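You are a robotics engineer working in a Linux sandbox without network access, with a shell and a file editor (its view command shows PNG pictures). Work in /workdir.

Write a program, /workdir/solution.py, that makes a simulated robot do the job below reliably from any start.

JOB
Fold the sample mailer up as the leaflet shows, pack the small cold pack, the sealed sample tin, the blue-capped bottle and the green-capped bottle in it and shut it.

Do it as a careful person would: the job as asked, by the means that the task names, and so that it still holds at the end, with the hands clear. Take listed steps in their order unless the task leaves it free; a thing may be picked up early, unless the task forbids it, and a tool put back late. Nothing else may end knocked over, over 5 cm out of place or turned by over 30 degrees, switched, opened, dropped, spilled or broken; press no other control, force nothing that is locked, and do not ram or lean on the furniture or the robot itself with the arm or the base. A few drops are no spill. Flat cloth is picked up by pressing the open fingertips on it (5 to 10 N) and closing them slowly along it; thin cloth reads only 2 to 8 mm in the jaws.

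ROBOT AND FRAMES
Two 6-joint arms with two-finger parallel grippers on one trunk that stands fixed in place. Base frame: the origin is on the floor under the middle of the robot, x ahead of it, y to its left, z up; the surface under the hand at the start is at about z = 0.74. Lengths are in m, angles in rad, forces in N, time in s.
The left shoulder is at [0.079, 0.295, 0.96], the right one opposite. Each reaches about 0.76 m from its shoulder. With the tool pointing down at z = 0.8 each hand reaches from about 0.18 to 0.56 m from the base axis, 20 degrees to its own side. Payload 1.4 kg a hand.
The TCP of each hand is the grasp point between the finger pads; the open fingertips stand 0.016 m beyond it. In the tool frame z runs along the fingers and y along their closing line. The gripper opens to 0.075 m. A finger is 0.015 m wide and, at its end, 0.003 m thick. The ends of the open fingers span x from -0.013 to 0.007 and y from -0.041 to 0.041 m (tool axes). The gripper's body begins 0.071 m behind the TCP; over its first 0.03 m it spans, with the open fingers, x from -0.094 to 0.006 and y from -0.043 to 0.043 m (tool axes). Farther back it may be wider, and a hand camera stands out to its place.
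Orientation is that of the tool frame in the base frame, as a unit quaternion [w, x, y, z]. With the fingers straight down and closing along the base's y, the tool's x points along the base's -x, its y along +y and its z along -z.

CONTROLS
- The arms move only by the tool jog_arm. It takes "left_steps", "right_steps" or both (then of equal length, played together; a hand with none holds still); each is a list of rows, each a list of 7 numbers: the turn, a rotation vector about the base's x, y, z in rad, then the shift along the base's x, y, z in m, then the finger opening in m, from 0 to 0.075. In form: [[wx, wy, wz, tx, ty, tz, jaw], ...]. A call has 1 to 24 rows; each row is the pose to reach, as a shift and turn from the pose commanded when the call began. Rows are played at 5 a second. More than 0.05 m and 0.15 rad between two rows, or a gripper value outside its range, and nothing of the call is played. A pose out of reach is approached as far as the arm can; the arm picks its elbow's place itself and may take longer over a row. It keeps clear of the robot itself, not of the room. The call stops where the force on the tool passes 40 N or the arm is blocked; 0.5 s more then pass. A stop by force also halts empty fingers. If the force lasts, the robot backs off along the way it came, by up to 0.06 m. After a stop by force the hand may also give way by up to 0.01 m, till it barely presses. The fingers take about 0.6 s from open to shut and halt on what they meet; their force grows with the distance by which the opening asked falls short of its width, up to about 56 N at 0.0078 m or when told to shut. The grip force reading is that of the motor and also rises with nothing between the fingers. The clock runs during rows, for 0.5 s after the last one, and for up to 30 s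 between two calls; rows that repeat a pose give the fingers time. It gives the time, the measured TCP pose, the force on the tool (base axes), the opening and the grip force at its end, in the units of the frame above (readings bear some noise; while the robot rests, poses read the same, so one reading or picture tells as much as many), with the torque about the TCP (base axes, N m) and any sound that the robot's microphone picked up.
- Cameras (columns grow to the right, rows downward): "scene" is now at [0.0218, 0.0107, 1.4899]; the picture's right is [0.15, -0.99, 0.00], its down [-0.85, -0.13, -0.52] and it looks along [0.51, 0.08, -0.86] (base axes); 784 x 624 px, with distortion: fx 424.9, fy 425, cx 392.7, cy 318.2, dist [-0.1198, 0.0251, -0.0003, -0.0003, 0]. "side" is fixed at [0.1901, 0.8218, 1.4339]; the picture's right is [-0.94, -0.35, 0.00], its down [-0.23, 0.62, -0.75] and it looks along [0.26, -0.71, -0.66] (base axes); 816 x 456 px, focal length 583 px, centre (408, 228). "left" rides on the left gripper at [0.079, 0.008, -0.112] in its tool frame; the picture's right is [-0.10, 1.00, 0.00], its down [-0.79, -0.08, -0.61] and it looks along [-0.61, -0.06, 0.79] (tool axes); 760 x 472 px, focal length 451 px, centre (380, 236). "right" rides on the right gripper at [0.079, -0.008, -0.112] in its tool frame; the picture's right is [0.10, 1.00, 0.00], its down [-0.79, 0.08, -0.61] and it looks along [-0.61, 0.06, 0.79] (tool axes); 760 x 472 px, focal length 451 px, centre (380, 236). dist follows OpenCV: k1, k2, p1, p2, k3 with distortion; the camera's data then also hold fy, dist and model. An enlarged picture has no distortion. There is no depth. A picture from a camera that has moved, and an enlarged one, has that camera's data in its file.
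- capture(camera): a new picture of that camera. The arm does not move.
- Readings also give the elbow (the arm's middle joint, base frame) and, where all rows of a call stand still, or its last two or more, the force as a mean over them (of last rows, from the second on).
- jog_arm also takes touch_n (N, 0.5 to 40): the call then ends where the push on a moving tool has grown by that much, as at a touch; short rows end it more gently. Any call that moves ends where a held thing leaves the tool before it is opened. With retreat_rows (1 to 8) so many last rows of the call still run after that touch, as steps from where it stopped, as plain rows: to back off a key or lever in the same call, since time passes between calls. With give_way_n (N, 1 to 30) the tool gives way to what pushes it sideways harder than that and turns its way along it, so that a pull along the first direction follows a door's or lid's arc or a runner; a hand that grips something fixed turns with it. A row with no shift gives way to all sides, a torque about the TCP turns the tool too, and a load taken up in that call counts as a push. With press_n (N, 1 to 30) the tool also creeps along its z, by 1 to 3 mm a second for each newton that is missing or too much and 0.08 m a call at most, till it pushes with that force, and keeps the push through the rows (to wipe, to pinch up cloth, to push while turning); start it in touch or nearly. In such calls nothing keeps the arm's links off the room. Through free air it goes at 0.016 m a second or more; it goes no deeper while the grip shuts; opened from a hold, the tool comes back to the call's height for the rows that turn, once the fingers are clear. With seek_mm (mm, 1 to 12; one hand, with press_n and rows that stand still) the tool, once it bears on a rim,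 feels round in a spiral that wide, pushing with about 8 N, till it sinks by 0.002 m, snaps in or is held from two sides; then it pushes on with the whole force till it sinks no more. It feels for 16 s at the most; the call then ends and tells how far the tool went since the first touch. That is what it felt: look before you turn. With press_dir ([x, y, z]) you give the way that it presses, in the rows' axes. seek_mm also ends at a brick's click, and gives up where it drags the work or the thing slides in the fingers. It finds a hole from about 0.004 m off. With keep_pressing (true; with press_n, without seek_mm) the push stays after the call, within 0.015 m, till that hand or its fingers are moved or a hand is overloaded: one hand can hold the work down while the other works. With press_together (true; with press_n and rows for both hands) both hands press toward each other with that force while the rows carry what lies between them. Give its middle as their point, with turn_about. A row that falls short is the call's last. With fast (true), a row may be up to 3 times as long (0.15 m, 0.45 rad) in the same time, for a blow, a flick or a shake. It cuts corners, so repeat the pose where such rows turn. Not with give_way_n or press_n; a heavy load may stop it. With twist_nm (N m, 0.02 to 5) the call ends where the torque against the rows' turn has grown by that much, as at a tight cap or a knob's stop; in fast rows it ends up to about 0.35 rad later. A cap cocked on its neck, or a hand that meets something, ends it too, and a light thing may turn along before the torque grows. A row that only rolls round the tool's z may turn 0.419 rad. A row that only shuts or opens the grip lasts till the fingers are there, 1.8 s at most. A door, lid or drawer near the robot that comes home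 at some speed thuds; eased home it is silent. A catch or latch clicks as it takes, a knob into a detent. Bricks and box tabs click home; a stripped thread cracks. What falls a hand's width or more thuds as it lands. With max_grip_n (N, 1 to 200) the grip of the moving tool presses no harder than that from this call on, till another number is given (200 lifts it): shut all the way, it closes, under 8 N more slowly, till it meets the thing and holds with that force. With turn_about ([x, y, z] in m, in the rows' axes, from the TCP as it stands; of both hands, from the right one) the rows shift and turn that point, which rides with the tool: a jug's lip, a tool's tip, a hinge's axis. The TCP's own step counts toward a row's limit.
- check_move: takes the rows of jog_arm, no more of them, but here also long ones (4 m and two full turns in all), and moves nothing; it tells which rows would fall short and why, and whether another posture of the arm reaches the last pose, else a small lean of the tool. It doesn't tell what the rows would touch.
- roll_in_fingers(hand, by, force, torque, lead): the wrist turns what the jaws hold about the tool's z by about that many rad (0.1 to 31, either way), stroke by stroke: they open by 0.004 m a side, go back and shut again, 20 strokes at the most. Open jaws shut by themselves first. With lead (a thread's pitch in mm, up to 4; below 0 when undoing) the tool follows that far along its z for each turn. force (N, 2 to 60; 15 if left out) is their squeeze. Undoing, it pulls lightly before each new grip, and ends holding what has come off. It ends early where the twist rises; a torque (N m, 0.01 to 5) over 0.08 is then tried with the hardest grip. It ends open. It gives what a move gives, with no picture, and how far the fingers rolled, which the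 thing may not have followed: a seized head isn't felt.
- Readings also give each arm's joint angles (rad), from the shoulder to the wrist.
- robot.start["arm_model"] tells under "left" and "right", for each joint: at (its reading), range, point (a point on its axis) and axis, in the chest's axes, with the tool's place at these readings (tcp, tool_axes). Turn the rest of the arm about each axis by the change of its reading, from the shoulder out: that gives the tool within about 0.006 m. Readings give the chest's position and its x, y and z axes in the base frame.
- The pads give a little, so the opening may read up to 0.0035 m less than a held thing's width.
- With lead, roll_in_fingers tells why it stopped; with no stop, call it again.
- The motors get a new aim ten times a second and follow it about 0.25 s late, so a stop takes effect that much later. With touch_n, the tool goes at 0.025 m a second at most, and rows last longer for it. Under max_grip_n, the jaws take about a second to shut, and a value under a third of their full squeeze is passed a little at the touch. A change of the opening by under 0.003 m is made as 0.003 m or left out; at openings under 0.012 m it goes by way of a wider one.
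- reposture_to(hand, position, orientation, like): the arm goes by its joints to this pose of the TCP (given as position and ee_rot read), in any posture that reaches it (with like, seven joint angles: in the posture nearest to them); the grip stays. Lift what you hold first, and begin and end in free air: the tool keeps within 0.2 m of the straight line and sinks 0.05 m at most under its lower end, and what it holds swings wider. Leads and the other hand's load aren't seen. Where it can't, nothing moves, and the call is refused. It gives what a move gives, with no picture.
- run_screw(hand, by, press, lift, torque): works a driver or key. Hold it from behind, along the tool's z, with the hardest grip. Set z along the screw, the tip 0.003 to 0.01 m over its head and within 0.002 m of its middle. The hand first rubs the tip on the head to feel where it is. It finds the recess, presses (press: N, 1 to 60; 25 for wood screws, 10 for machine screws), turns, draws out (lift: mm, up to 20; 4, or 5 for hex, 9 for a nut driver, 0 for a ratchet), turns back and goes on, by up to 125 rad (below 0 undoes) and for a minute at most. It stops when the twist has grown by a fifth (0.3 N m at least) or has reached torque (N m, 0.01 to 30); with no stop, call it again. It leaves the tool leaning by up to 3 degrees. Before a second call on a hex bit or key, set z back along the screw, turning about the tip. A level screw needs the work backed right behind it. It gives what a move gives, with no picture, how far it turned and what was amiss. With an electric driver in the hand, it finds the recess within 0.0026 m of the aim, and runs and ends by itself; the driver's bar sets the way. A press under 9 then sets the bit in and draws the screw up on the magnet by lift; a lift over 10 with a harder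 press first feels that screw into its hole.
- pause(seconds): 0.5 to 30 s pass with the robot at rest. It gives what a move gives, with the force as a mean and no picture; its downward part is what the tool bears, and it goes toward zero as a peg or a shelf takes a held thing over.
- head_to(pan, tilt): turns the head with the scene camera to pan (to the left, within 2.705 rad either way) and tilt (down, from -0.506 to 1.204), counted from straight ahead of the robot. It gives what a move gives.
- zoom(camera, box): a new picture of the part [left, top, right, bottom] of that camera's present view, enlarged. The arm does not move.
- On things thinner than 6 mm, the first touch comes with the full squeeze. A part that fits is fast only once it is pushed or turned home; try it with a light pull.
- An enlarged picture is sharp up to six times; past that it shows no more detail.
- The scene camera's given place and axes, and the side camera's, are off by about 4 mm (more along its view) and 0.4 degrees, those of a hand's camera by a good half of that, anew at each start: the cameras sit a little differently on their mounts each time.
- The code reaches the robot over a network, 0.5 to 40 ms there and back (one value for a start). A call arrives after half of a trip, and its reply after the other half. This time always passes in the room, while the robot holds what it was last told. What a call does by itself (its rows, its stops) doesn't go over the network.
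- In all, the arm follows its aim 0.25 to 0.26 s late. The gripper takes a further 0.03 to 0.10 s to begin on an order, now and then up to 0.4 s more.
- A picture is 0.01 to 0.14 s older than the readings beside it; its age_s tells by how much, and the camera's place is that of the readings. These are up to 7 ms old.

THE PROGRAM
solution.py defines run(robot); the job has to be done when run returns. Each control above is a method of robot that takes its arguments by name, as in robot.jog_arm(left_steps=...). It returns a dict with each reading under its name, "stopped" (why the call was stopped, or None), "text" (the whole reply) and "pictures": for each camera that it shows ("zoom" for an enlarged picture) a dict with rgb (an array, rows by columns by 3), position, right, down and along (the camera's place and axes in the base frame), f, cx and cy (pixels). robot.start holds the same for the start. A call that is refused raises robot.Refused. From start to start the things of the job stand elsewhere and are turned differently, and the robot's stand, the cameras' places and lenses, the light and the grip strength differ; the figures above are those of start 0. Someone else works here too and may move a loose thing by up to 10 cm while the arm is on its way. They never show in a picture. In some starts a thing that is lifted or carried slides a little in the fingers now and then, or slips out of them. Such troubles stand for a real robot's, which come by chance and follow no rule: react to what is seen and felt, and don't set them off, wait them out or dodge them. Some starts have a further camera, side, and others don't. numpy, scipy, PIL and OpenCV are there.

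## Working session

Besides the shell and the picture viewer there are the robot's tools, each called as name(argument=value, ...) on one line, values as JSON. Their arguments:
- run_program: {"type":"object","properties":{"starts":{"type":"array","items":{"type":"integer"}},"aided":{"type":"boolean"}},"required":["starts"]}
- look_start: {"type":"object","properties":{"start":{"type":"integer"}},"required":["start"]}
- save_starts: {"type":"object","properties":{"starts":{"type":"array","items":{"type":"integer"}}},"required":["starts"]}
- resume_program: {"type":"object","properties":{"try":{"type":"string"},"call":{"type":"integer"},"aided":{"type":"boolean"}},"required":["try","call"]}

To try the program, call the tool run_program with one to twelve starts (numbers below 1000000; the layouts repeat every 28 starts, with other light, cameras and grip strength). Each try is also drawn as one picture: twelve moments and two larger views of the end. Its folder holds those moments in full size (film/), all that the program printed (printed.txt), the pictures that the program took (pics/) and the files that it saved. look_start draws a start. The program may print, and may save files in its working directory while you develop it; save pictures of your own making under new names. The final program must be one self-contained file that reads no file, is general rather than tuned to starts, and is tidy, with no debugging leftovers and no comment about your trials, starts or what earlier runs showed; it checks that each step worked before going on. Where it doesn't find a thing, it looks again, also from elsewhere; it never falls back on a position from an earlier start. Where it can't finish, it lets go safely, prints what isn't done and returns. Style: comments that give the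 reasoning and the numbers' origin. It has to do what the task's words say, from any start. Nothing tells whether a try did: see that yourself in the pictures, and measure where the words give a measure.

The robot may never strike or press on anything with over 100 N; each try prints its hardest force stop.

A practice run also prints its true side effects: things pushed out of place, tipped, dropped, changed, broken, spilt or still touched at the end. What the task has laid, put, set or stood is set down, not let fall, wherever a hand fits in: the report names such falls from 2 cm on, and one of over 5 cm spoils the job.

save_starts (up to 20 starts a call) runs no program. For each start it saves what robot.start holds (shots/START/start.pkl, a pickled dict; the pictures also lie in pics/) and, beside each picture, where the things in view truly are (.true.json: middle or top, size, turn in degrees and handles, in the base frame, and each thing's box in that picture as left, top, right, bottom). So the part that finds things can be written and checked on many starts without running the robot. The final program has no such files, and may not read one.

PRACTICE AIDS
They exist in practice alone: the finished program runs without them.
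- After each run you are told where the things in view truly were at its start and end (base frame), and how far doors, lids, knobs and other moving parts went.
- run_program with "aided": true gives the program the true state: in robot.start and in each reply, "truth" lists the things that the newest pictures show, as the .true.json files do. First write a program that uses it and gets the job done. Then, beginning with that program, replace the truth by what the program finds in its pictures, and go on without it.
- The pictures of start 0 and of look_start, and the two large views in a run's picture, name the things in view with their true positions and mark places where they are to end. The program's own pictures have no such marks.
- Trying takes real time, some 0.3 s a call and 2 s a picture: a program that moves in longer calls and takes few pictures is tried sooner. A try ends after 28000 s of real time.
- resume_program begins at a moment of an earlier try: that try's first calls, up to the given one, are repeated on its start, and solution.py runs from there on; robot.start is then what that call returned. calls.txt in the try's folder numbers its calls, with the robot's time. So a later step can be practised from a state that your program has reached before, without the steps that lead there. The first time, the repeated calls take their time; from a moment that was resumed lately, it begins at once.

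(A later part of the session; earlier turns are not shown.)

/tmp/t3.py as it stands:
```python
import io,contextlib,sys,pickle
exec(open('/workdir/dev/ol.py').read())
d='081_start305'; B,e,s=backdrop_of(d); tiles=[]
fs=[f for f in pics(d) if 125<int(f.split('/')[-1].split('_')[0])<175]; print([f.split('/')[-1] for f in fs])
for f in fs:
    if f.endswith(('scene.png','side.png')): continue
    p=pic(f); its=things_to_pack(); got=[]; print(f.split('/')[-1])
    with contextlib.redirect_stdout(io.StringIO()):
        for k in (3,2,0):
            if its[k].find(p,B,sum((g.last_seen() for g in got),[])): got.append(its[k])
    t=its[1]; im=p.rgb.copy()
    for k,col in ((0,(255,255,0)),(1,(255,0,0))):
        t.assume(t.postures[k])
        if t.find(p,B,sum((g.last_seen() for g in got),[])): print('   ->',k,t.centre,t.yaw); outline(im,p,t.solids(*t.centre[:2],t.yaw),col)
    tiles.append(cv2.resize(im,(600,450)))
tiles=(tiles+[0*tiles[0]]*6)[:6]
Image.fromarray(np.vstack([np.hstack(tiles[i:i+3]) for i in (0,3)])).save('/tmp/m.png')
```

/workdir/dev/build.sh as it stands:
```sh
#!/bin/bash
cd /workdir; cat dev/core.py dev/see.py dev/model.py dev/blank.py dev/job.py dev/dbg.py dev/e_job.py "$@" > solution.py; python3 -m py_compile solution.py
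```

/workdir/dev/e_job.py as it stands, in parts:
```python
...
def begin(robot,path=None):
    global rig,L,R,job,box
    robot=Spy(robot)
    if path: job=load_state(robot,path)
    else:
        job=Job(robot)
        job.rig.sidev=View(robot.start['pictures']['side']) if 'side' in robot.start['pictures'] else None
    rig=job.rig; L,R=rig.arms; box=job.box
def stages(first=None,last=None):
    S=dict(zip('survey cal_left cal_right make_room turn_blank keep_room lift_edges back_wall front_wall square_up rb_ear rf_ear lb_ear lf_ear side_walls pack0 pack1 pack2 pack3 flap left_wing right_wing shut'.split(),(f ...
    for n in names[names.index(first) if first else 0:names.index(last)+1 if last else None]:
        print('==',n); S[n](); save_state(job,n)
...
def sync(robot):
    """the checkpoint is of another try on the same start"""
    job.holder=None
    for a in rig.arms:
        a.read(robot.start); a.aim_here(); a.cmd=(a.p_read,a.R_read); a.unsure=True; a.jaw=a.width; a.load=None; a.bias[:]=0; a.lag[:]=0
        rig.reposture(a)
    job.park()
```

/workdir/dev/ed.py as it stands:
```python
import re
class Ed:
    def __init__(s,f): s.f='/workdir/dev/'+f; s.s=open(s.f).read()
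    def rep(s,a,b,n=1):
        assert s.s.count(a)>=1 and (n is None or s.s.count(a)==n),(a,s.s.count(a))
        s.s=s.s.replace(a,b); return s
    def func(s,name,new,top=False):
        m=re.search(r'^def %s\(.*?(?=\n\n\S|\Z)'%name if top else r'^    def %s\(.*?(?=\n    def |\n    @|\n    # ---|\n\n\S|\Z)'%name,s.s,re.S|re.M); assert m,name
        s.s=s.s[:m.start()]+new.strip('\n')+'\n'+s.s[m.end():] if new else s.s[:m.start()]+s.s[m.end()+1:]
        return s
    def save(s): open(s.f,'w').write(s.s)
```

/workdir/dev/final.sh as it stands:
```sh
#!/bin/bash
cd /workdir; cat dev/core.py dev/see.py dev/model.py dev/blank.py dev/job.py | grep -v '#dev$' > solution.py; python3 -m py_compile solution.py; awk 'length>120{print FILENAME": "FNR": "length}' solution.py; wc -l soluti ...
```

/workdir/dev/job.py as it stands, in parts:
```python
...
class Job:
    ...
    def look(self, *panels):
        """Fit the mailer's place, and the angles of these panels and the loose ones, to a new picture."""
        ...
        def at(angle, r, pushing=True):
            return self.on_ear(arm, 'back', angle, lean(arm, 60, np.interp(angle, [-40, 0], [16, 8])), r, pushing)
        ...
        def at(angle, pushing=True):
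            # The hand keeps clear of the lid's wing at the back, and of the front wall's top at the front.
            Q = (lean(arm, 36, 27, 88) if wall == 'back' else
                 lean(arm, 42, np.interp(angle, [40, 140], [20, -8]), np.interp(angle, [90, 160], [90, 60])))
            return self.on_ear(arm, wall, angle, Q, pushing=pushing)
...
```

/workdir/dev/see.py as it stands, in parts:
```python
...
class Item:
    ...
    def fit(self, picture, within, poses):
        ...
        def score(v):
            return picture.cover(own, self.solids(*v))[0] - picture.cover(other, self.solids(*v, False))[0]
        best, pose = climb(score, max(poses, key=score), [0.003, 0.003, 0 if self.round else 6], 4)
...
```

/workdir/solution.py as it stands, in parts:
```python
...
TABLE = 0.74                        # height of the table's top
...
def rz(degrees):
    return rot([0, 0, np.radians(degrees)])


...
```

resume_program(try="runs/081_start24", call=596, aided=true)

```text
start 24: the program ran to its end; ended at 1203 s after 42 calls; force stops 0; side effects: ml box front is still touched; picture: runs/085_start24/film.png
truly, at the start (base frame, m): sample mailer middle [0.347, -0.057, 0.741], turned -66.0 degrees; small cold pack middle [0.559, -0.291, 0.749], turned -164.0 degrees; sample mailer inside top [0.351, -0.056, 0.743], turned -66.0 degrees; sealed sample tin middle [0.398, -0.446, 0.751], turned -22.0 degrees; blue-capped bottle middle [0.371, 0.261, 0.753], turned -82.0 degrees; green-capped bottle middle [0.524, 0.183, 0.753], turned 93.0 degrees; sample mailer left outer wall middle [0.293, 0.067, 0.741], turned to -0.0 degrees (shut 90.0, open 0.0); sample mailer left back ear middle [0.375, 0.09, 0.741], turned to 0.0 degrees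 (shut 90.0, open 0.0); sample mailer left wall top middle [0.278, 0.1, 0.741], turned to 0.0 degrees (shut 90.0, open 0.0); sample mailer right inner wall middle [0.43, -0.247, 0.741], turned to 0.0 degrees (shut 90.0, open 0.0); sample mailer right wall top middle [0.415, -0.215, 0.741], turned to 0.0 degrees (shut 90.0, open 0.0); sample mailer left inner wall middle [0.264, 0.132, 0.741], turned to 0.0 degrees (shut 90.0, open 0.0); sample mailer right front ear middle [0.318, -0.205, 0.741], turned to -0.0 degrees (shut 90.0, open 0.0); sample mailer right outer wall middle [0.401, -0.182, 0.741], turned to -0.0 degrees (shut 90.0, open 0.0); sample mailer left front ear middle [0.219, 0.022, 0.741], turned to -0.0 degrees (shut 90.0, open 0.0); sample mailer left lid wing middle [0.458, 0.117, 0.741], turned to 0.0 degrees (shut 90.0, open 0.0)
truly, at the end (base frame, m): sample mailer middle [0.406, 0.008, 0.742], turned -87.0 degrees; small cold pack middle [0.576, -0.29, 0.749], turned -179.0 degrees; sealed sample tin middle [0.398, -0.446, 0.751], turned -22.0 degrees; blue-capped bottle middle [0.572, 0.264, 0.753], turned -3.0 degrees; green-capped bottle middle [0.572, 0.359, 0.753], turned -174.0 degrees; sample mailer front wall middle [0.351, 0.004, 0.774], turned to 88.8 degrees (shut 90.0, open 0.0); sample mailer left wall top middle [0.399, 0.108, 0.807], turned to 89.5 degrees (shut 90.0, open 0.0); sample mailer left outer wall middle [0.399, 0.111, 0.774], turned to 89.6 degrees (shut 90.0, open 0.0); sample mailer back wall middle [0.46, 0.011, 0.775], turned to 89.3 degrees (shut 90.0, open 0.0); sample mailer lid middle [0.477, 0.012, 0.857], turned to -18.9 degrees (shut 90.0, open 0.0); sample mailer left lid wing middle [0.47, 0.128,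 0.857], turned to 0.3 degrees (shut 90.0, open 0.0); sample mailer right front ear middle [0.381, -0.094, 0.773], turned to 89.5 degrees (shut 90.0, open 0.0); sample mailer right inner wall middle [0.411, -0.089, 0.775], turned to 89.1 degrees (shut 90.0, open 0.0); sample mailer right wall top middle [0.411, -0.092, 0.807], turned to 90.2 degrees (shut 90.0, open 0.0); sample mailer right outer wall middle [0.412, -0.096, 0.774], turned to 89.6 degrees (shut 90.0, open 0.0); sample mailer right back ear middle [0.442, -0.09, 0.773], turned to 89.5 degrees (shut 90.0, open 0.0)
truly, parts that move: sample mailer left outer wall turns from 90 (shut) to 0 (open) degrees: -0 at the start, -0 to 89.6 on the way, 89.6 at the end; sample mailer left back ear turns from 90 (shut) to 0 (open) degrees: 0 at the start, 0 to 0 on the way, 0 at the end; sample mailer left wall top turns from 90 (shut) to 0 (open) degrees: 0 at the start, 0 to 89.7 on the way, 89.5 at the end; sample mailer right inner wall turns from 90 (shut) to 0 (open) degrees: 0 at the start, 0 to 106.8 on the way, 89.1 at the end; sample mailer right wall top turns from 90 (shut) to 0 (open) degrees: 0 at the start, 0 to 90.2 on the way, 90.2 at the end; sample mailer left inner wall turns from 90 (shut) to 0 (open) degrees: 0 at the start, 0 to 89.9 on the way, 89.9 at the end; sample mailer right front ear turns from 90 (shut) to 0 (open) degrees: -0 at the start, -0 to 89.8 on the way, 89.5 at the end; sample mailer right outer wall turns from 90 (shut) to 0 (open) degrees: -0 at the start, -0 to 90.3 on the way, 89.6 at the end
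DONE
```

```bash
cd /workdir; cat > dev/x2.py <<'EOF'
_stow=Job.stow; DONE=set()
def stow(self,arm,item,z,back):
    o=self.box.origin
    if item.name not in DONE:
        DONE.add(item.name); self.box.origin=self.box.at(*{'cold':(-16,0),'samp':(-10,16),'blue':(-22,0),'gree':(-22,6)}[item.name[:4]],0)
    _stow(self,arm,item,z,back); self.box.origin=o
Job.stow=stow
@guard
def run(robot):
    begin(robot,'/workdir/runs/082_start24/state_side_walls.pkl')
    stages('pack0')
EOF
dev/build.sh dev/x2.py
```

```text
(no output)
```

resume_program(try="runs/082_start24", call=455, aided=true)

```text
start 24: the program ran to its end; ended at 1417 s after 338 calls; force stops 0; side effects: none; picture: runs/086_start24/film.png
truly, at the start (base frame, m): sample mailer middle [0.347, -0.057, 0.741], turned -66.0 degrees; small cold pack middle [0.559, -0.291, 0.749], turned -164.0 degrees; sample mailer inside top [0.351, -0.056, 0.743], turned -66.0 degrees; sealed sample tin middle [0.398, -0.446, 0.751], turned -22.0 degrees; blue-capped bottle middle [0.371, 0.261, 0.753], turned -82.0 degrees; green-capped bottle middle [0.524, 0.183, 0.753], turned 93.0 degrees; sample mailer left outer wall middle [0.293, 0.067, 0.741], turned to -0.0 degrees (shut 90.0, open 0.0); sample mailer left back ear middle [0.375, 0.09, 0.741], turned to 0.0 degrees (shut 90.0, open 0.0); sample mailer left wall top middle [0.278, 0.1, 0.741], turned to 0.0 degrees (shut 90.0, open 0.0); sample mailer right inner wall middle [0.43, -0.247, 0.741], turned to 0.0 degrees (shut 90.0, open 0.0); sample mailer right wall top middle [0.415, -0.215, 0.741], turned to 0.0 degrees (shut 90.0, open 0.0); sample mailer left inner wall middle [0.264, 0.132, 0.741], turned to 0.0 degrees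 (shut 90.0, open 0.0); sample mailer right front ear middle [0.318, -0.205, 0.741], turned to -0.0 degrees (shut 90.0, open 0.0); sample mailer right outer wall middle [0.401, -0.182, 0.741], turned to -0.0 degrees (shut 90.0, open 0.0); sample mailer left front ear middle [0.219, 0.022, 0.741], turned to -0.0 degrees (shut 90.0, open 0.0); sample mailer left lid wing middle [0.458, 0.117, 0.741], turned to 0.0 degrees (shut 90.0, open 0.0)
truly, at the end (base frame, m): sample mailer middle [0.429, 0.004, 0.741], turned -89.0 degrees; small cold pack middle [0.432, -0.024, 0.752], turned 179.0 degrees; sample mailer inside top [0.433, 0.004, 0.743], turned -89.0 degrees; sealed sample tin middle [0.436, 0.026, 0.754], turned -2.0 degrees; blue-capped bottle middle [0.436, -0.068, 0.756], turned 0.0 degrees; green-capped bottle middle [0.435, 0.071, 0.756], turned -179.0 degrees; sample mailer left wall top middle [0.428, 0.104, 0.807], turned to 89.8 degrees (shut 90.0, open 0.0); sample mailer right wall top middle [0.43, -0.096, 0.807], turned to 89.6 degrees (shut 90.0, open 0.0); sample mailer left front ear middle [0.397, 0.104, 0.773], turned to 89.5 degrees (shut 90.0, open 0.0); sample mailer right front ear middle [0.4, -0.096, 0.773], turned to 89.5 degrees (shut 90.0, open 0.0); sample mailer left outer wall middle [0.428, 0.108, 0.774], turned to 89.6 degrees (shut 90.0, open 0.0); sample mailer right outer wall middle [0.43, -0.099, 0.774], turned to 89.6 degrees (shut 90.0, open 0.0); sample mailer left inner wall middle [0.428, 0.101, 0.775], turned to 89.6 degrees (shut 90.0, open 0.0)
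truly, parts that move: sample mailer left outer wall turns from 90 (shut) to 0 (open) degrees: -0 at the start, -0.1 to 90.4 on the way, 89.6 at the end; sample mailer left back ear turns from 90 (shut) to 0 (open) degrees: 0 at the start, -42.7 to 147.4 on the way, 89.5 at the end; sample mailer left wall top turns from 90 (shut) to 0 (open) degrees: 0 at the start, -0.1 to 98 on the way, 89.8 at the end; sample mailer right inner wall turns from 90 (shut) to 0 (open) degrees: 0 at the start, -0.1 to 106.8 on the way, 89.8 at the end; sample mailer right wall top turns from 90 (shut) to 0 (open) degrees: 0 at the start, 0 to 99.5 on the way, 89.6 at the end; sample mailer left inner wall turns from 90 (shut) to 0 (open) degrees: 0 at the start, 0 to 111 on the way, 89.6 at the end; sample mailer right front ear turns from 90 (shut) to 0 (open) degrees: -0 at the start, -74.6 to 143.9 on the way, 89.5 at the end; sample mailer right outer wall turns from 90 (shut) to 0 (open) degrees: -0 at the start, -0 to 90.4 on the way, 89.6 at the end
DONE
```

```bash
cd /workdir; d=$(ls -d runs/*_start24 | tail -1); echo $d; grep -vE "score|truth|fill" $d/log.txt | cut -c1-150 | head -90
```

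```text
runs/086_start24
== pack0
  packed? cold pack 0.0
  packed? cold pack 0.0
  found cold pack [1.5  0.75 0.  ] 1 (1, 28)
  picked 0.0496 [ 0.0111 -0.7794 -1.8497]
LOOK t908 [ 0.431 -0.002] 1.6 q1.00 err [ 6 -2] -0.4 F=23/22 lid=-13/-11 | RIW=90
  lowered [  4.2546 -23.783   11.3289] [  4.  -24.   11.1] 0.0496
  placed [  8.5769 -23.645   12.4926] 0.0496 28
LOOK t930 [ 0.431 -0.002] 1.6 q1.00 err [ 6 -2] -0.4 F=22/nan lid=-13/nan | LWT=90 RIW=90
  packed? cold pack 0.61
  lies cold pack [ -6.8 -25.7   0. ] -49 50
  regrasp [ -8.2975 -26.3036   8.85  ] [ -6.7938 -25.7235  11.1   ] 0.0496
  placed [  6.4876 -24.7775   9.1546] 0.0496 24
LOOK t962 [ 0.436 -0.001] 1.6 q0.99 err [ 7 -2] -0.4 F=23/nan lid=-13/nan | LWT=90
  lies cold pack [  3.8 -27.6   0. ] -38 52
CHECKPOINT pack0 time 962.2
== pack1
  packed? sample tin 0.03
  packed? sample tin 0.03
  found sample tin [ 2.625 -1.875  0.   ] 0 (-23, 28)
  picked 0.0488 [-3.4993  0.5987 -1.3   ]
LOOK t979 [ 0.436 -0.001] 1.6 q1.00 err [ 7 -2] -0.4 F=23/nan lid=-13/nan | FW=89 LWT=90 RIW=90
  lowered [ 3.0215 34.889  13.0053] [ 4.  35.  12.9] 0.0488
  placed [ 6.1296 28.7308 12.0254] 0.0488 28
LOOK t1004 [ 0.436 -0.001] 1.6 q0.99 err [ 7 -2] -0.4 F=23/nan lid=-13/nan | LWT=90
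  packed? sample tin 1.02
  lies sample tin [-0.2 42.5  0. ] -24 66
  regrasp [-1.2944 43.5625 11.1349] [-0.1843 42.4784 12.9   ] 0.0488
  placed [ 5.7697 30.1517 11.288 ] 0.0488 24
LOOK t1033 [ 0.436 -0.001] 1.4 q0.99 err [ 6 -2] -0.6 F=23/nan lid=-13/nan | LWT=90
  lies sample tin [ 6.8 29.4  0. ] -17 53
CHECKPOINT pack1 time 1033.2
== pack2
  packed? blue-capped bottle 0.94
  packed? blue-capped bottle 0.94
  found blue-capped bottle [-0.75 -1.5   0.  ] -2 (-2, 28)
  picked 0.0255 [ 0.1198  1.3625 -0.2595]
LOOK t1051 [ 0.436 -0.001] 1.4 q0.99 err [ 6 -2] -0.6 F=24/22 lid=-13/-12 | FW=89 LIW=89 LWT=90
  reply: stopped in row 1 (left hand): the held thing left the tool; the commanded pose is now the measured one
  stopped: [(array([0.06, 0.72, 1.57, 0.3 , 1.6 , 0.04]), array([2.8, 0.2, 1. ]))]
RETREAT
LOOK t1063 [ 0.436 -0.001] 1.4 q0.99 err [ 6 -2] -0.6 F=23/nan lid=-13/nan | LWT=90
  packed? blue-capped bottle 0.94
  found blue-capped bottle [-0.75 -2.25  0.  ] -3 (-3, 28)
  picked 0.0255 [-2.4851 -1.0693 -2.3638]
LOOK t1081 [ 0.436 -0.001] 1.4 q0.99 err [ 6 -2] -0.6 F=24/22 lid=-13/-12 | FW=89 LIW=89 LWT=90
  lowered [  2.0583 -72.2047  19.2218] [  4.  -73.   20.7] 0.0255
  placed [  7.386  -67.9953  21.4588] 0.0255 28
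LOOK t1107 [ 0.436 -0.001] 1.4 q0.99 err [ 6 -2] -0.6 F=24/nan lid=-13/nan | LWT=90
  packed? blue-capped bottle 1.5
  lies blue-capped bottle [-13.6 -66.3 180. ] -51 79
  regrasp [-11.0898 -63.7012  25.238 ] [-13.5555 -66.286   17.7   ] 0.0252
  placed [  6.4701 -66.852   26.45  ] 0.0252 24
LOOK t1135 [ 0.436 -0.001] 1.3 q0.99 err [ 7 -1] 0.3 F=23/nan lid=-14/nan | LWT=90
  lies blue-capped bottle [  7.7 -70.1  -0.8] -29 83
CHECKPOINT pack2 time 1135.3
== pack3
  packed? green-capped bottle 1.49
  packed? green-capped bottle 1.49
  found green-capped bottle [ 3.375 -2.25   0.   ] 188 (8, 28)
  picked 0.0255 [ 0.5481 -0.6956  1.6403]
LOOK t1153 [ 0.436 -0.001] 1.3 q1.00 err [ 7 -1] 0.3 F=23/22 lid=-14/-13 | FW=89 LIW=89 LWT=90
  lowered [ 4.5812 73.3728 25.1767] [ 4.  73.  24.7] 0.0255
  placed [ 7.6856 66.7234 24.4929] 0.0255 28
LOOK t1174 [0.435 0.002] 0.9 q0.99 err [ 7 -1] -0.1 F=23/nan lid=-14/nan | LWT=90
  packed? green-capped bottle 2.09
  lies green-capped bottle [-14.3  69.  180. ] -51 81
  regrasp [-13.6995  66.6836  21.917 ] [-14.      68.9884  19.7   ] 0.0255
  placed [ 8.8753 67.9135 23.5701] 0.0255 24
LOOK t1206 [0.435 0.002] 1.0 q0.99 err [ 7 -1] -0.0 F=23/nan lid=-14/nan | LWT=90
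  lies green-capped bottle [  8.1  67.  180. ] -29 79
CHECKPOINT pack3 time 1206.1
== flap
LOOK t1214 [0.434 0.002] 0.6 q0.99 err [ 6 -1] -0.4 F=23/nan lid=-14/-13 | FW=89 RIW=90
LOOK t1244 [0.435 0.002] 0.1 q0.96 err [ 6 -1] 0.1 F=54/nan lid=-15/-14 | FW=88 RIW=90
CHECKPOINT flap time 1244.4
== left_wing
  wing pinch 0.0019
LOOK t1284 [0.435 0.002] -0.0 q0.95 err [ 6 -1] -0.0 F=34/nan lid=0/-2 LW=90/nan | FW=88 RIW=90
CHECKPOINT left_wing time 1284.3
== right_wing
LOOK t1299 [0.434 0.001] 0.6 q0.96 err [ 6 -2] -0.4 F=41/nan lid=-3/-2 | FW=89 LIW=89 LWT=90
  wing pinch 0.0022
LOOK t1338 [0.434 0.001] 0.6 q0.97 err [ 6 -2] -0.4 F=40/nan lid=-2/-0 RW=88/nan | FW=89 LIW=90
CHECKPOINT right_wing time 1338.2
== shut
LOOK t1345 [0.434 0.002] 0.4 q1.00 err [ 6 -1] -0.6 F=40/nan lid=-2/nan | LIW=90
  frame 60 0.0 -0.09
  reply: stopped in row 2 (right hand): the held thing left the tool; the commanded pose is now the measured one
  stopped: [(array([ 0.83,  0.38,  2.2 , -0.17,  1.58, -0.85]), array([0.5, 0.6, 0.3]))]
```

```bash
cd /workdir
grep -h "LW=\|RW=" runs/082*/log.txt | grep LOOK | cut -c1-110; cat > dev/x3.py <<'EOF'
@guard
def run(robot):
    begin(robot,'/workdir/runs/082_start305/state_cal_right.pkl'); sync(robot)
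    job.look()
    stages('make_room')
EOF
dev/build.sh dev/x3.py
```

```text
LOOK t1113 [ 0.434 -0.001] 0.0 q0.99 err [-8  0] -1.0 F=44/nan lid=-5/-4 LW=90/nan | FW=88 RIW=89 RWT=91
LOOK t1169 [ 0.436 -0.001] 0.0 q0.97 err [-8 -1] 0.0 F=42/nan lid=-3/-2 RW=90/nan | FW=88 LIW=89 LWT=91
LOOK t1191 [ 0.427 -0.004] 0.8 q0.94 err [2 0] -0.2 F=44/nan lid=-6/-4 LW=88/nan | FW=89 RIW=89 RWT=90
LOOK t1246 [ 0.427 -0.004] 1.3 q0.90 err [2 0] 0.3 F=43/nan lid=-4/-3 RW=90/nan | FW=89 LIW=89 LWT=90
LOOK t1134 [ 0.43  -0.003] 0.6 q0.96 err [ 6 -1] -0.4 F=40/nan lid=-2/-0 LW=90/nan | FW=88 RIW=90
LOOK t1192 [ 0.431 -0.004] 0.7 q0.93 err [ 6 -2] -0.3 F=40/nan lid=-1/-0 RW=89/nan | FW=88 LIW=90
LOOK t1111 [ 0.433 -0.   ] 0.6 q0.94 err [ 2 -4] -0.4 F=43/nan lid=-4/-3 LW=89/nan | FW=88 RIW=89 RWT=90
LOOK t1166 [ 0.434 -0.001] 1.2 q0.94 err [ 3 -5] 0.2 F=42/nan lid=-3/-2 RW=89/nan | FW=89 LIW=89 LWT=90
LOOK t1140 [ 0.431 -0.01 ] -1.4 q0.97 err [ 3 -3] -0.4 F=43/nan lid=-4/-3 LW=89/nan | FW=89 RIW=89 RWT=90
LOOK t1194 [ 0.431 -0.011] -1.3 q0.91 err [ 3 -4] -0.3 F=27/nan lid=3/-3 RW=90/nan | FW=89 LIW=89 LWT=90
LOOK t1082 [ 0.454 -0.003] 1.0 q1.00 err [2 3] -0.0 F=46/nan lid=-6/-5 LW=89/nan | FW=88 RIW=89 RWT=90
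LOOK t1136 [ 0.456 -0.004] 1.2 q0.98 err [2 2] 0.2 F=45/nan lid=-4/-4 RW=90/nan | FW=88 LIW=90
```

resume_program(try="runs/081_start305", call=128, aided=true)

```text
start 305: the program ran to its end; ended at 1328 s after 641 calls; force stops 0; side effects: none; picture: runs/087_start305/film.png
truly, at the start (base frame, m): sample mailer middle [0.353, 0.024, 0.741], turned -80.0 degrees; small cold pack middle [0.408, -0.313, 0.749], turned 69.0 degrees; sample mailer inside top [0.357, 0.025, 0.743], turned -80.0 degrees; sealed sample tin middle [0.285, -0.193, 0.751], turned 90.0 degrees; blue-capped bottle middle [0.419, 0.274, 0.753], turned 69.0 degrees; green-capped bottle middle [0.557, 0.339, 0.753], turned 155.0 degrees; sample mailer right front ear middle [0.291, -0.113, 0.741], turned to -0.0 degrees (shut 90.0, open 0.0); sample mailer right outer wall middle [0.377, -0.11, 0.741], turned to -0.0 degrees (shut 90.0, open 0.0); sample mailer right wall top middle [0.383, -0.145, 0.741], turned to 0.0 degrees (shut 90.0, open 0.0); sample mailer right inner wall middle [0.389, -0.18, 0.741], turned to 0.0 degrees (shut 90.0, open 0.0); sample mailer front wall middle [0.268, 0.009, 0.741], turned to 0.0 degrees (shut 90.0, open 0.0); sample mailer right back ear middle [0.458, -0.083, 0.741], turned to 0.0 degrees (shut 90.0, open 0.0); sample mailer back wall middle [0.438, 0.039, 0.741], turned to -0.0 degrees (shut 90.0, open 0.0); sample mailer right lid wing middle [0.542, -0.06, 0.741], turned to 0.0 degrees (shut 90.0, open 0.0); sample mailer left front ear middle [0.247, 0.131, 0.741], turned to -0.0 degrees (shut 90.0, open 0.0); sample mailer lid middle [0.522, 0.054, 0.741], turned to -0.0 degrees (shut 90.0, open 0.0)
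truly, at the end (base frame, m): sample mailer middle [0.422, -0.002, 0.741], turned -89.0 degrees; small cold pack middle [0.43, -0.024, 0.752], turned 1.0 degrees; sample mailer inside top [0.426, -0.002, 0.743], turned -89.0 degrees; sealed sample tin middle [0.432, 0.033, 0.767], turned 7.0 degrees; blue-capped bottle middle [0.435, -0.07, 0.756], turned 1.0 degrees; green-capped bottle middle [0.428, 0.066, 0.756], turned -178.0 degrees; sample mailer right wall top middle [0.425, -0.102, 0.807], turned to 89.9 degrees (shut 90.0, open 0.0); sample mailer right front ear middle [0.394, -0.103, 0.773], turned to 89.5 degrees (shut 90.0, open 0.0); sample mailer left wall top middle [0.42, 0.098, 0.807], turned to 90.0 degrees (shut 90.0, open 0.0); sample mailer right outer wall middle [0.425, -0.106, 0.774], turned to 89.6 degrees (shut 90.0, open 0.0); sample mailer right inner wall middle [0.425, -0.098, 0.775], turned to 89.5 degrees (shut 90.0, open 0.0); sample mailer left front ear middle [0.389, 0.097, 0.773], turned to 89.5 degrees (shut 90.0, open 0.0); sample mailer right lid wing middle [0.426, -0.094, 0.78], turned to 90.4 degrees (shut 90.0, open 0.0); sample mailer left outer wall middle [0.42, 0.101, 0.774], turned to 89.6 degrees (shut 90.0, open 0.0)
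truly, parts that move: sample mailer right front ear turns from 90 (shut) to 0 (open) degrees: -0 at the start, -74.2 to 144.4 on the way, 89.5 at the end; sample mailer right outer wall turns from 90 (shut) to 0 (open) degrees: -0 at the start, -0 to 90.4 on the way, 89.6 at the end; sample mailer right wall top turns from 90 (shut) to 0 (open) degrees: 0 at the start, 0 to 99.4 on the way, 89.9 at the end; sample mailer right inner wall turns from 90 (shut) to 0 (open) degrees: 0 at the start, -0.1 to 111 on the way, 89.5 at the end; sample mailer front wall turns from 90 (shut) to 0 (open) degrees: 0 at the start, 0 to 159.9 on the way, 89.4 at the end; sample mailer right back ear turns from 90 (shut) to 0 (open) degrees: 0 at the start, -74.5 to 146.6 on the way, 89.5 at the end; sample mailer back wall turns from 90 (shut) to 0 (open) degrees: -0 at the start, -0.1 to 160 on the way, 91 at the end; sample mailer right lid wing turns from 90 (shut) to 0 (open) degrees: 0 at the start, -6.4 to 157 on the way, 90.4 at the end
DONE
```

```bash
cd /workdir; d=$(ls -d runs/*_start305 | tail -1); echo $d; grep -E "tin|RETREAT|stopped|picked|FAILED|DONE|placed|lowered|regrasp" $d/log.txt | cut -c1-150 | head -70
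```

```text
runs/087_start305
  score sample tin 0.05 0.31
  score sample tin 0.05 0.18
  score sample tin 0.05 0.49
  score sample tin 0.05 0.04
  score sample tin 0.05 0.33
  score sample tin 0.022 0.61
  fill sample tin 0.27
  score sample tin 0.05 0.3
  score sample tin 0.05 0.16
  score sample tin 0.05 0.49
  score sample tin 0.05 0.04
  score sample tin 0.05 0.33
  score sample tin 0.022 0.6
  fill sample tin 0.26
  reply: stopped in row 2 (left hand): the held thing left the tool; the commanded pose is now the measured one
  stopped: [(array([ 0.58,  0.58,  2.15, -0.27,  1.96,  0.48]), array([ 0.5, -0.3,  0. ]))]
  picked 0.0497 [0.964  1.5784 0.6724]
  lowered [  2.9056 -24.6937   9.2759] [  4.  -24.   11.1] 0.0497
  placed [  9.313  -23.3622  10.2749] 0.0497 28
  packed? sample tin 0.04
  packed? sample tin 0.04
  score sample tin 0.05 0.31
  score sample tin 0.05 0.15
  score sample tin 0.05 0.52
  score sample tin 0.05 0.03
  score sample tin 0.05 0.32
  score sample tin 0.022 0.6
  fill sample tin 0.25
  fill sample tin 0.42
  found sample tin [-0.375  1.5    0.   ] 181 (1, 6)
  picked 0.0216 [ 1.5937 -1.5108  3.0281]
aside sample tin [ 0.34   -0.4     0.7499] 0.005
  packed? sample tin 0.04
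  score sample tin 0.05 0.38
  score sample tin 0.05 0.09
  score sample tin 0.05 0.52
  score sample tin 0.05 0.06
  score sample tin 0.05 0.36
  score sample tin 0.022 0.73
  fill sample tin 0.35
  fill sample tin 0.39
  found sample tin [2.25 0.75 0.  ] 163 (-17, 14)
  picked 0.0216 [ 3.0917 -2.7198 -0.5377]
  lowered [ 3.3265 35.7004 17.8915] [ 4.  35.  16.9] 0.0216
  placed [10.3267 30.6858 18.6716] 0.0216 22
  packed? sample tin 0.6
  fill sample tin 0.54
  lies sample tin [ 5.8 32.4  3.8] -14 45
  picked 0.0257 [-0.9223  1.3358 -1.4781]
  lowered [  4.581  -73.7005  23.0302] [  4.  -73.   20.7] 0.0257
  placed [  9.1277 -69.0802  20.4459] 0.0257 28
  picked 0.0257 [1.3997 1.0655 1.9692]
  lowered [ 3.3188 73.6002 24.9834] [ 4.  73.  24.7] 0.0257
  placed [ 8.0447 69.4183 24.0405] 0.0257 28
  reply: stopped in row 2 (right hand): the held thing left the tool; the commanded pose is now the measured one
  stopped: [(array([ 0.86,  0.36,  2.22, -0.17,  1.6 , -0.88]), array([-0.4, -0.1,  3.2]))]
DONE
```

```bash
cd /workdir; dev/final.sh; python3 dev/names.py; python3 -m pyflakes solution.py 2>&1 | head; grep -n -iE "print|dev|debug|trial|start [0-9]|earlier|pickle|open\(" solution.py | cut -c1-150
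```

```text
solution.py: 583: 121
2076 solution.py
unused local circle 84 r
unused local move 298 hold
unused local play 323 t
unused local play 323 w
unused local play 323 jaw
unused local play 323 played
unused local recover 345 shift
unused local recover 345 turn
unused local settle 376 within
unused local solids 582 x
unused local solids 582 y
unused local solids 582 yaw
unused local solids 582 white_sides
unused local solids 582 hue
unused local solids 582 heights
unused local solids 729 shapes
unused local solids 729 turn
unused local fit 744 axis
unused local fit 744 least
unused local contrast 801 R
unused local contrast 801 t
unused local find_items 1107 others
unused local find_items 1107 picture
unused local others 1108 item
unused local room 1194 box
unused local room 1194 sides
unused local genexpr 1280 points
unused local drag 1302 down
unused local drag 1302 leans
unused local over_the_lid 1455 box
unused local tuck 2008 least
unused globals {'rim', 'run'}
never read set()
never set set()
python3.13: No module named pyflakes
686:# The blue frame that is printed on the lid's outside, and lines 3.5 mm inside and outside of it.
799:    def printed_angle(self, picture):
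800:        """The lid's angle by the blue frame that is printed on it, or None if that is not seen."""
807:        # The print is bluer than the card by 0.8; a quarter of that is well above the pictures' grain.
2046:            # from then on the print on it tells its angle.
2048:            box.angles['lid'] = box.printed_angle(picture) or min(box.angles['lid'], 35)
2074:            print(f'Stopped, because {reason}. Not done: ' + '; '.join(name for name, _ in steps[k:]) + '.')
2076:    print('The mailer is folded, packed and shut.')
```

```bash
cd /workdir; python3 - <<'EOF'
import sys; sys.path.insert(0,'dev')
from ed import Ed
e=Ed('see.py')
e.func('solids','''
    def solids(self, x, y, yaw, top_only=()):
        """The corners of its parts at this pose; of the parts of the hues top_only, just those of their tops."""
        return [np.array([(*p, z) for p in outline for z in (heights[1:] if hue in top_only else heights)])
                @ rz(yaw).T / 1000 + [x, y, TABLE] for hue, outline, heights in self.parts]
''')
e.rep("self.solids(*v, False)","self.solids(*v, ['white'])")
e.save()
EOF
dev/build.sh dev/x.py; python3 dev/dry.py 2>&1 | grep -E "DRY|dry time|Error|FAILED|DONE|miss|line" | head; python3 /tmp/t3.py | tail -4; dev/final.sh; cp solution.py dev/old/final_0800.py; md5sum solution.py; sed -n 556,640p solution.py
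```

```text
DONE
DONE
dry time 1083 calls 569
  score sample tin 0.05 0.31
  score sample tin 0.022 0.62
  fill sample tin 0.27
   -> 1 [ 0.3185   -0.367375  0.74    ] 169.5
2077 solution.py
35fafdebbf2a0b5b3e94c0ccfcde8533  solution.py


# ------------------------------------------------------------------------------------------------ the things to pack

class Item:
    """A thing to pack, and where it was last seen; its x runs along it, toward a bottle's cap.

    berth: the y in the mailer at which it is lowered, the y at which it is set down, and how much higher the
    fingers stay there to clear its neighbour. postures: for each way in which it comes to rest, flat first, its
    length, width and height, and its parts (hue, outline, heights of bottom and top). All these are in mm.
    """

    def __init__(self, name, berth, *postures):
        self.name, self.berth, self.postures = name, berth, postures
        self.assume(postures[0])
        self.grip_z = 0.45 * self.height    # the fingertips go just below the middle
        self.centre, self.yaw = None, 0
        self.source = None                  # the pose at which it was last taken
        self.balked = []                    # the grasps in which the arm has been stopped
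        self.packed_at = None               # where it lies in the mailer

    def assume(self, posture):
        size, self.parts = posture
        length, self.width, self.height = np.array(size) / 1000
        self.round = length == self.width

    def solids(self, x, y, yaw, top_only=()):
        """The corners of its parts at this pose; of the parts of the hues top_only, just those of their tops."""
        return [np.array([(*p, z) for p in outline for z in (heights[1:] if hue in top_only else heights)])
                @ rz(yaw).T / 1000 + [x, y, TABLE] for hue, outline, heights in self.parts]

    def last_seen(self):
        return [] if self.centre is None else self.solids(*self.centre[:2], self.yaw)

    def find(self, picture, backdrop, others):
        """Search the table, outside the others' solids, for a patch of the thing's hues with none around it."""
        on_mat = (picture.behind(backdrop) == MAT) & (picture.cover(picture.light, others)[1] == 0)
        tops = [picture.from_above(picture.maps[hue] * on_mat, TABLE + 0.8 * self.height) for hue, _, _ in self.parts]
        own = np.clip(sum(tops), 0, 1)
        # Nearer than x = 0.22 or off the mat, white is the robot's own arm.
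        allowed = (GRID[..., 0] > 0.22) & (backdrop != FLOOR)
        best = 0, None
        for yaw in range(0, 1 if self.round else 180 * len(self.parts), 15):
            masks = [stencil([outline], yaw, 61) for _, outline, _ in self.parts]
            ring = cv2.dilate(sum(masks), np.ones((17, 17))) - cv2.dilate(sum(masks), np.ones((11, 11)))
            shares = [mean_under(top, mask) for top, mask in zip(tops, masks)]
            score = (np.prod(shares, 0).clip(0) ** (1 / len(shares)) - 2 * mean_under(own, ring)) * allowed
            if score.max() > best[0]:
                best = score.max(), [*GRID.reshape(-1, 2)[score.argmax()], yaw]
        # More is asked of the round tin, as a white bottle fills half of its outline too.
        return best[0] > (0.6 if self.round else 0.4) and self.fit(picture, on_mat, [best[1]])

    def fit(self, picture, within, poses):
        """Move the outline from the best of these poses on to its hues within a mask; gives whether it is there.

        Mat or card under the outline count against it, except on white sides, which take on their colour in the shade.
        """
        own = np.clip(sum(picture.maps[hue] for hue, _, _ in self.parts), 0, 1) * within
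        other = (picture.maps['mat'] + picture.maps['card']) * within

        def score(v):
            return picture.cover(own, self.solids(*v))[0] - picture.cover(other, self.solids(*v, ['white']))[0]
        best, pose = climb(score, max(poses, key=score), [0.003, 0.003, 0 if self.round else 6], 4)
        area = picture.cover(own, self.solids(*pose))[1].sum()
        if best <= 0.2 * area:
            return False
        self.centre, self.yaw = np.array([*pose[:2], TABLE]), pose[2]
        return True


def things_to_pack():
    """In the order of the job. They lie in one row on the floor: bottle, cold pack, tin, bottle.

    The row is 162 mm long, which leaves the lid's wings 13 mm at each side wall. A thing is lowered with a finger's
    room beside it and then moved up to its neighbour; the finger between tin and cold pack shifts the pack by 5 mm.
    """
    def bottle(hue):
        return (74, 26, 26), [('white', rectangle(-37, 22, 12.5), (1, 25)), (hue, rectangle(22, 37, 9.5), (3.5, 22.5))]
    # A tin that slips out of the fingers may come to stand on its rim, and fits under the lid like that too.
    # Its metal mirrors the mat, except where it faces up: on the rim, that is a band 38 mm long.
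    return [Item('cold pack', (-24, -24, 0), ((85, 50, 18), [('cyan', rectangle(-42, 42, 24.5), (1, 17))])),
            Item('sample tin', (35, 29, 0), ((50, 50, 22), [('white', circle(24), (20, 22))]),
                 ((50, 22, 50), [('white', rectangle(-19, 19, 11), (8, 45))])),
            Item('blue-capped bottle', (-73, -68, 6), bottle('blue')),
            Item('green-capped bottle', (73, 68, 10), bottle('green'))]
```

run_program(starts=[500,501,502,503,504,505,506,507,508,509,510,511])

```text
start 500: the program ran to its end; ended at 1227 s after 656 calls; force stops 0; side effects: none; picture: runs/088_start500/film.png
truly, at the start (base frame, m): sample mailer middle [0.347, -0.057, 0.741], turned -66.0 degrees; small cold pack middle [0.559, -0.291, 0.749], turned -164.0 degrees; sample mailer inside top [0.351, -0.056, 0.743], turned -66.0 degrees; sealed sample tin middle [0.398, -0.446, 0.751], turned -22.0 degrees; blue-capped bottle middle [0.371, 0.261, 0.753], turned -82.0 degrees; green-capped bottle middle [0.524, 0.183, 0.753], turned 93.0 degrees; sample mailer right front ear middle [0.318, -0.205, 0.741], turned to -0.0 degrees (shut 90.0, open 0.0); sample mailer right outer wall middle [0.401, -0.182, 0.741], turned to -0.0 degrees (shut 90.0, open 0.0); sample mailer left wall top middle [0.278, 0.1, 0.741], turned to 0.0 degrees (shut 90.0, open 0.0); sample mailer right wall top middle [0.415, -0.215, 0.741], turned to 0.0 degrees (shut 90.0, open 0.0); sample mailer left outer wall middle [0.293, 0.067, 0.741], turned to -0.0 degrees (shut 90.0, open 0.0); sample mailer left inner wall middle [0.264, 0.132, 0.741], turned to 0.0 degrees (shut 90.0, open 0.0); sample mailer right inner wall middle [0.43, -0.247, 0.741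], turned to 0.0 degrees (shut 90.0, open 0.0); sample mailer left front ear middle [0.219, 0.022, 0.741], turned to -0.0 degrees (shut 90.0, open 0.0); sample mailer left back ear middle [0.375, 0.09, 0.741], turned to 0.0 degrees (shut 90.0, open 0.0); sample mailer front wall middle [0.268, -0.092, 0.741], turned to -0.0 degrees (shut 90.0, open 0.0)
truly, at the end (base frame, m): sample mailer middle [0.436, -0.001, 0.741], turned -88.0 degrees; small cold pack middle [0.442, -0.029, 0.752], turned -179.0 degrees; sample mailer inside top [0.44, -0.001, 0.743], turned -88.0 degrees; sealed sample tin middle [0.443, 0.021, 0.754], turned 6.0 degrees; blue-capped bottle middle [0.445, -0.069, 0.756], turned 1.0 degrees; green-capped bottle middle [0.439, 0.066, 0.756], turned -178.0 degrees; sample mailer left wall top middle [0.432, 0.099, 0.806], turned to 90.7 degrees (shut 90.0, open 0.0); sample mailer right wall top middle [0.44, -0.101, 0.807], turned to 90.1 degrees (shut 90.0, open 0.0); sample mailer left front ear middle [0.402, 0.098, 0.773], turned to 89.5 degrees (shut 90.0, open 0.0); sample mailer right front ear middle [0.409, -0.103, 0.773], turned to 89.5 degrees (shut 90.0, open 0.0); sample mailer left outer wall middle [0.432, 0.102, 0.774], turned to 89.6 degrees (shut 90.0, open 0.0); sample mailer right outer wall middle [0.44, -0.105, 0.774], turned to 89.6 degrees (shut 90.0, open 0.0); sample mailer left inner wall middle [0.432, 0.095, 0.774], turned to 88.6 degrees (shut 90.0, open 0.0); sample mailer left lid wing middle [0.434, 0.091, 0.78], turned to 89.3 degrees (shut 90.0, open 0.0)
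truly, parts that move: sample mailer right front ear turns from 90 (shut) to 0 (open) degrees: -0 at the start, -75.6 to 144.6 on the way, 89.5 at the end; sample mailer right outer wall turns from 90 (shut) to 0 (open) degrees: -0 at the start, -0 to 90.4 on the way, 89.6 at the end; sample mailer left wall top turns from 90 (shut) to 0 (open) degrees: 0 at the start, -0.1 to 99.5 on the way, 90.7 at the end; sample mailer right wall top turns from 90 (shut) to 0 (open) degrees: 0 at the start, 0 to 99.6 on the way, 90.1 at the end; sample mailer left outer wall turns from 90 (shut) to 0 (open) degrees: -0 at the start, -0.1 to 90.4 on the way, 89.6 at the end; sample mailer left inner wall turns from 90 (shut) to 0 (open) degrees: 0 at the start, 0 to 109.5 on the way, 88.6 at the end; sample mailer right inner wall turns from 90 (shut) to 0 (open) degrees: 0 at the start, -0.1 to 111 on the way, 89.3 at the end; sample mailer left front ear turns from 90 (shut) to 0 (open) degrees: -0 at the start, -75.6 to 145.8 on the way, 89.5 at the end
The mailer is folded, packed and shut.

start 501: the program ran to its end; ended at 1191 s after 642 calls; force stops 0; side effects: none; picture: runs/088_start501/film.png
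truly, at the start (base frame, m): sample mailer middle [0.353, 0.024, 0.741], turned -80.0 degrees; small cold pack middle [0.408, -0.313, 0.749], turned 69.0 degrees; sample mailer inside top [0.357, 0.024, 0.743], turned -80.0 degrees; sealed sample tin middle [0.285, -0.193, 0.751], turned 90.0 degrees; blue-capped bottle middle [0.419, 0.274, 0.753], turned 69.0 degrees; green-capped bottle middle [0.557, 0.339, 0.753], turned 155.0 degrees; sample mailer right front ear middle [0.291, -0.113, 0.741], turned to -0.0 degrees (shut 90.0, open 0.0); sample mailer right outer wall middle [0.377, -0.11, 0.741], turned to -0.0 degrees (shut 90.0, open 0.0); sample mailer left wall top middle [0.323, 0.193, 0.741], turned to 0.0 degrees (shut 90.0, open 0.0); sample mailer left outer wall middle [0.329, 0.158, 0.741], turned to -0.0 degrees (shut 90.0, open 0.0); sample mailer right wall top middle [0.383, -0.145, 0.741], turned to 0.0 degrees (shut 90.0, open 0.0); sample mailer left front ear middle [0.247, 0.131, 0.741], turned to -0.0 degrees (shut 90.0, open 0.0); sample mailer left inner wall middle [0.316, 0.228, 0.741], turned to 0.0 degrees (shut 90.0, open 0.0); sample mailer right inner wall middle [0.389, -0.18, 0.741], turned to 0.0 degrees (shut 90.0, open 0.0); sample mailer left back ear middle [0.415, 0.161, 0.741], turned to 0.0 degrees (shut 90.0, open 0.0); sample mailer front wall middle [0.268, 0.009, 0.741], turned to 0.0 degrees (shut 90.0, open 0.0)
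truly, at the end (base frame, m): sample mailer middle [0.43, 0.001, 0.741], turned -91.0 degrees; small cold pack middle [0.436, -0.024, 0.752], turned 0.0 degrees; sample mailer inside top [0.434, 0.001, 0.743], turned -91.0 degrees; sealed sample tin middle [0.441, 0.027, 0.754], turned 63.0 degrees; blue-capped bottle middle [0.432, -0.067, 0.756], turned -1.0 degrees; green-capped bottle middle [0.436, 0.072, 0.756], turned 178.0 degrees; sample mailer right wall top middle [0.429, -0.099, 0.807], turned to 90.0 degrees (shut 90.0, open 0.0); sample mailer right front ear middle [0.399, -0.099, 0.773], turned to 89.5 degrees (shut 90.0, open 0.0); sample mailer left wall top middle [0.431, 0.101, 0.807], turned to 90.2 degrees (shut 90.0, open 0.0); sample mailer right outer wall middle [0.429, -0.102, 0.774], turned to 89.6 degrees (shut 90.0, open 0.0); sample mailer left front ear middle [0.401, 0.101, 0.773], turned to 89.5 degrees (shut 90.0, open 0.0); sample mailer right inner wall middle [0.429, -0.095, 0.775], turned to 89.3 degrees (shut 90.0, open 0.0); sample mailer right lid wing middle [0.431, -0.091, 0.78], turned to 89.3 degrees (shut 90.0, open 0.0); sample mailer left outer wall middle [0.431, 0.105, 0.774], turned to 89.6 degrees (shut 90.0, open 0.0)
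truly, parts that move: sample mailer right front ear turns from 90 (shut) to 0 (open) degrees: -0 at the start, -73.1 to 143.7 on the way, 89.5 at the end; sample mailer right outer wall turns from 90 (shut) to 0 (open) degrees: -0 at the start, -0 to 90.4 on the way, 89.6 at the end; sample mailer left wall top turns from 90 (shut) to 0 (open) degrees: 0 at the start, 0 to 99.5 on the way, 90.2 at the end; sample mailer left outer wall turns from 90 (shut) to 0 (open) degrees: -0 at the start, -0.1 to 90.4 on the way, 89.6 at the end; sample mailer right wall top turns from 90 (shut) to 0 (open) degrees: 0 at the start, 0 to 99.5 on the way, 90 at the end; sample mailer left front ear turns from 90 (shut) to 0 (open) degrees: -0 at the start, -73.1 to 145.5 on the way, 89.5 at the end; sample mailer left inner wall turns from 90 (shut) to 0 (open) degrees: 0 at the start, 0 to 105.9 on the way, 89.1 at the end; sample mailer right inner wall turns from 90 (shut) to 0 (open) degrees: 0 at the start, -0.1 to 109.2 on the way, 89.3 at the end
The mailer is folded, packed and shut.

start 502: the program ran to its end; ended at 1241 s after 673 calls; force stops 0; side effects: none; picture: runs/088_start502/film.png
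truly, at the start (base frame, m): sample mailer middle [0.474, 0.065, 0.741], turned -68.0 degrees; small cold pack middle [0.528, -0.297, 0.749], turned -101.0 degrees; sample mailer inside top [0.477, 0.067, 0.743], turned -68.0 degrees; sealed sample tin middle [0.479, -0.167, 0.751], turned -170.0 degrees; blue-capped bottle middle [0.536, 0.375, 0.753], turned -171.0 degrees; green-capped bottle middle [0.444, 0.385, 0.753], turned 87.0 degrees; sample mailer left front ear middle [0.349, 0.149, 0.741], turned to -0.0 degrees (shut 90.0, open 0.0); sample mailer left outer wall middle [0.423, 0.192, 0.741], turned to -0.0 degrees (shut 90.0, open 0.0); sample mailer left wall top middle [0.41, 0.225, 0.741], turned to 0.0 degrees (shut 90.0, open 0.0); sample mailer left inner wall middle [0.397, 0.258, 0.741], turned to 0.0 degrees (shut 90.0, open 0.0); sample mailer front wall middle [0.394, 0.033, 0.741], turned to 0.0 degrees (shut 90.0, open 0.0); sample mailer left back ear middle [0.507, 0.212, 0.741], turned to 0.0 degrees (shut 90.0, open 0.0); sample mailer right front ear middle [0.44, -0.081, 0.741], turned to -0.0 degrees (shut 90.0, open 0.0); sample mailer back wall middle [0.554, 0.098, 0.741], turned to -0.0 degrees (shut 90.0, open 0.0); sample mailer left lid wing middle [0.59, 0.237, 0.741], turned to 0.0 degrees (shut 90.0, open 0.0); sample mailer right outer wall middle [0.524, -0.061, 0.741], turned to -0.0 degrees (shut 90.0, open 0.0)
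truly, at the end (base frame, m): sample mailer middle [0.432, -0.013, 0.741], turned -92.0 degrees; small cold pack middle [0.44, -0.041, 0.752], turned 177.0 degrees; sample mailer inside top [0.436, -0.013, 0.743], turned -92.0 degrees; sealed sample tin middle [0.438, 0.01, 0.754], turned 167.0 degrees; blue-capped bottle middle [0.436, -0.08, 0.756], turned 177.0 degrees; green-capped bottle middle [0.439, 0.057, 0.756], turned -1.0 degrees; sample mailer right wall top middle [0.429, -0.113, 0.807], turned to 89.5 degrees (shut 90.0, open 0.0); sample mailer right front ear middle [0.399, -0.112, 0.773], turned to 89.5 degrees (shut 90.0, open 0.0); sample mailer right outer wall middle [0.429, -0.116, 0.774], turned to 89.6 degrees (shut 90.0, open 0.0); sample mailer left wall top middle [0.435, 0.088, 0.807], turned to 89.3 degrees (shut 90.0, open 0.0); sample mailer right inner wall middle [0.429, -0.109, 0.775], turned to 89.9 degrees (shut 90.0, open 0.0); sample mailer right lid wing middle [0.431, -0.105, 0.78], turned to 89.1 degrees (shut 90.0, open 0.0); sample mailer left front ear middle [0.405, 0.088, 0.773], turned to 89.5 degrees (shut 90.0, open 0.0); sample mailer right back ear middle [0.459, -0.114, 0.772], turned to 89.5 degrees (shut 90.0, open 0.0)
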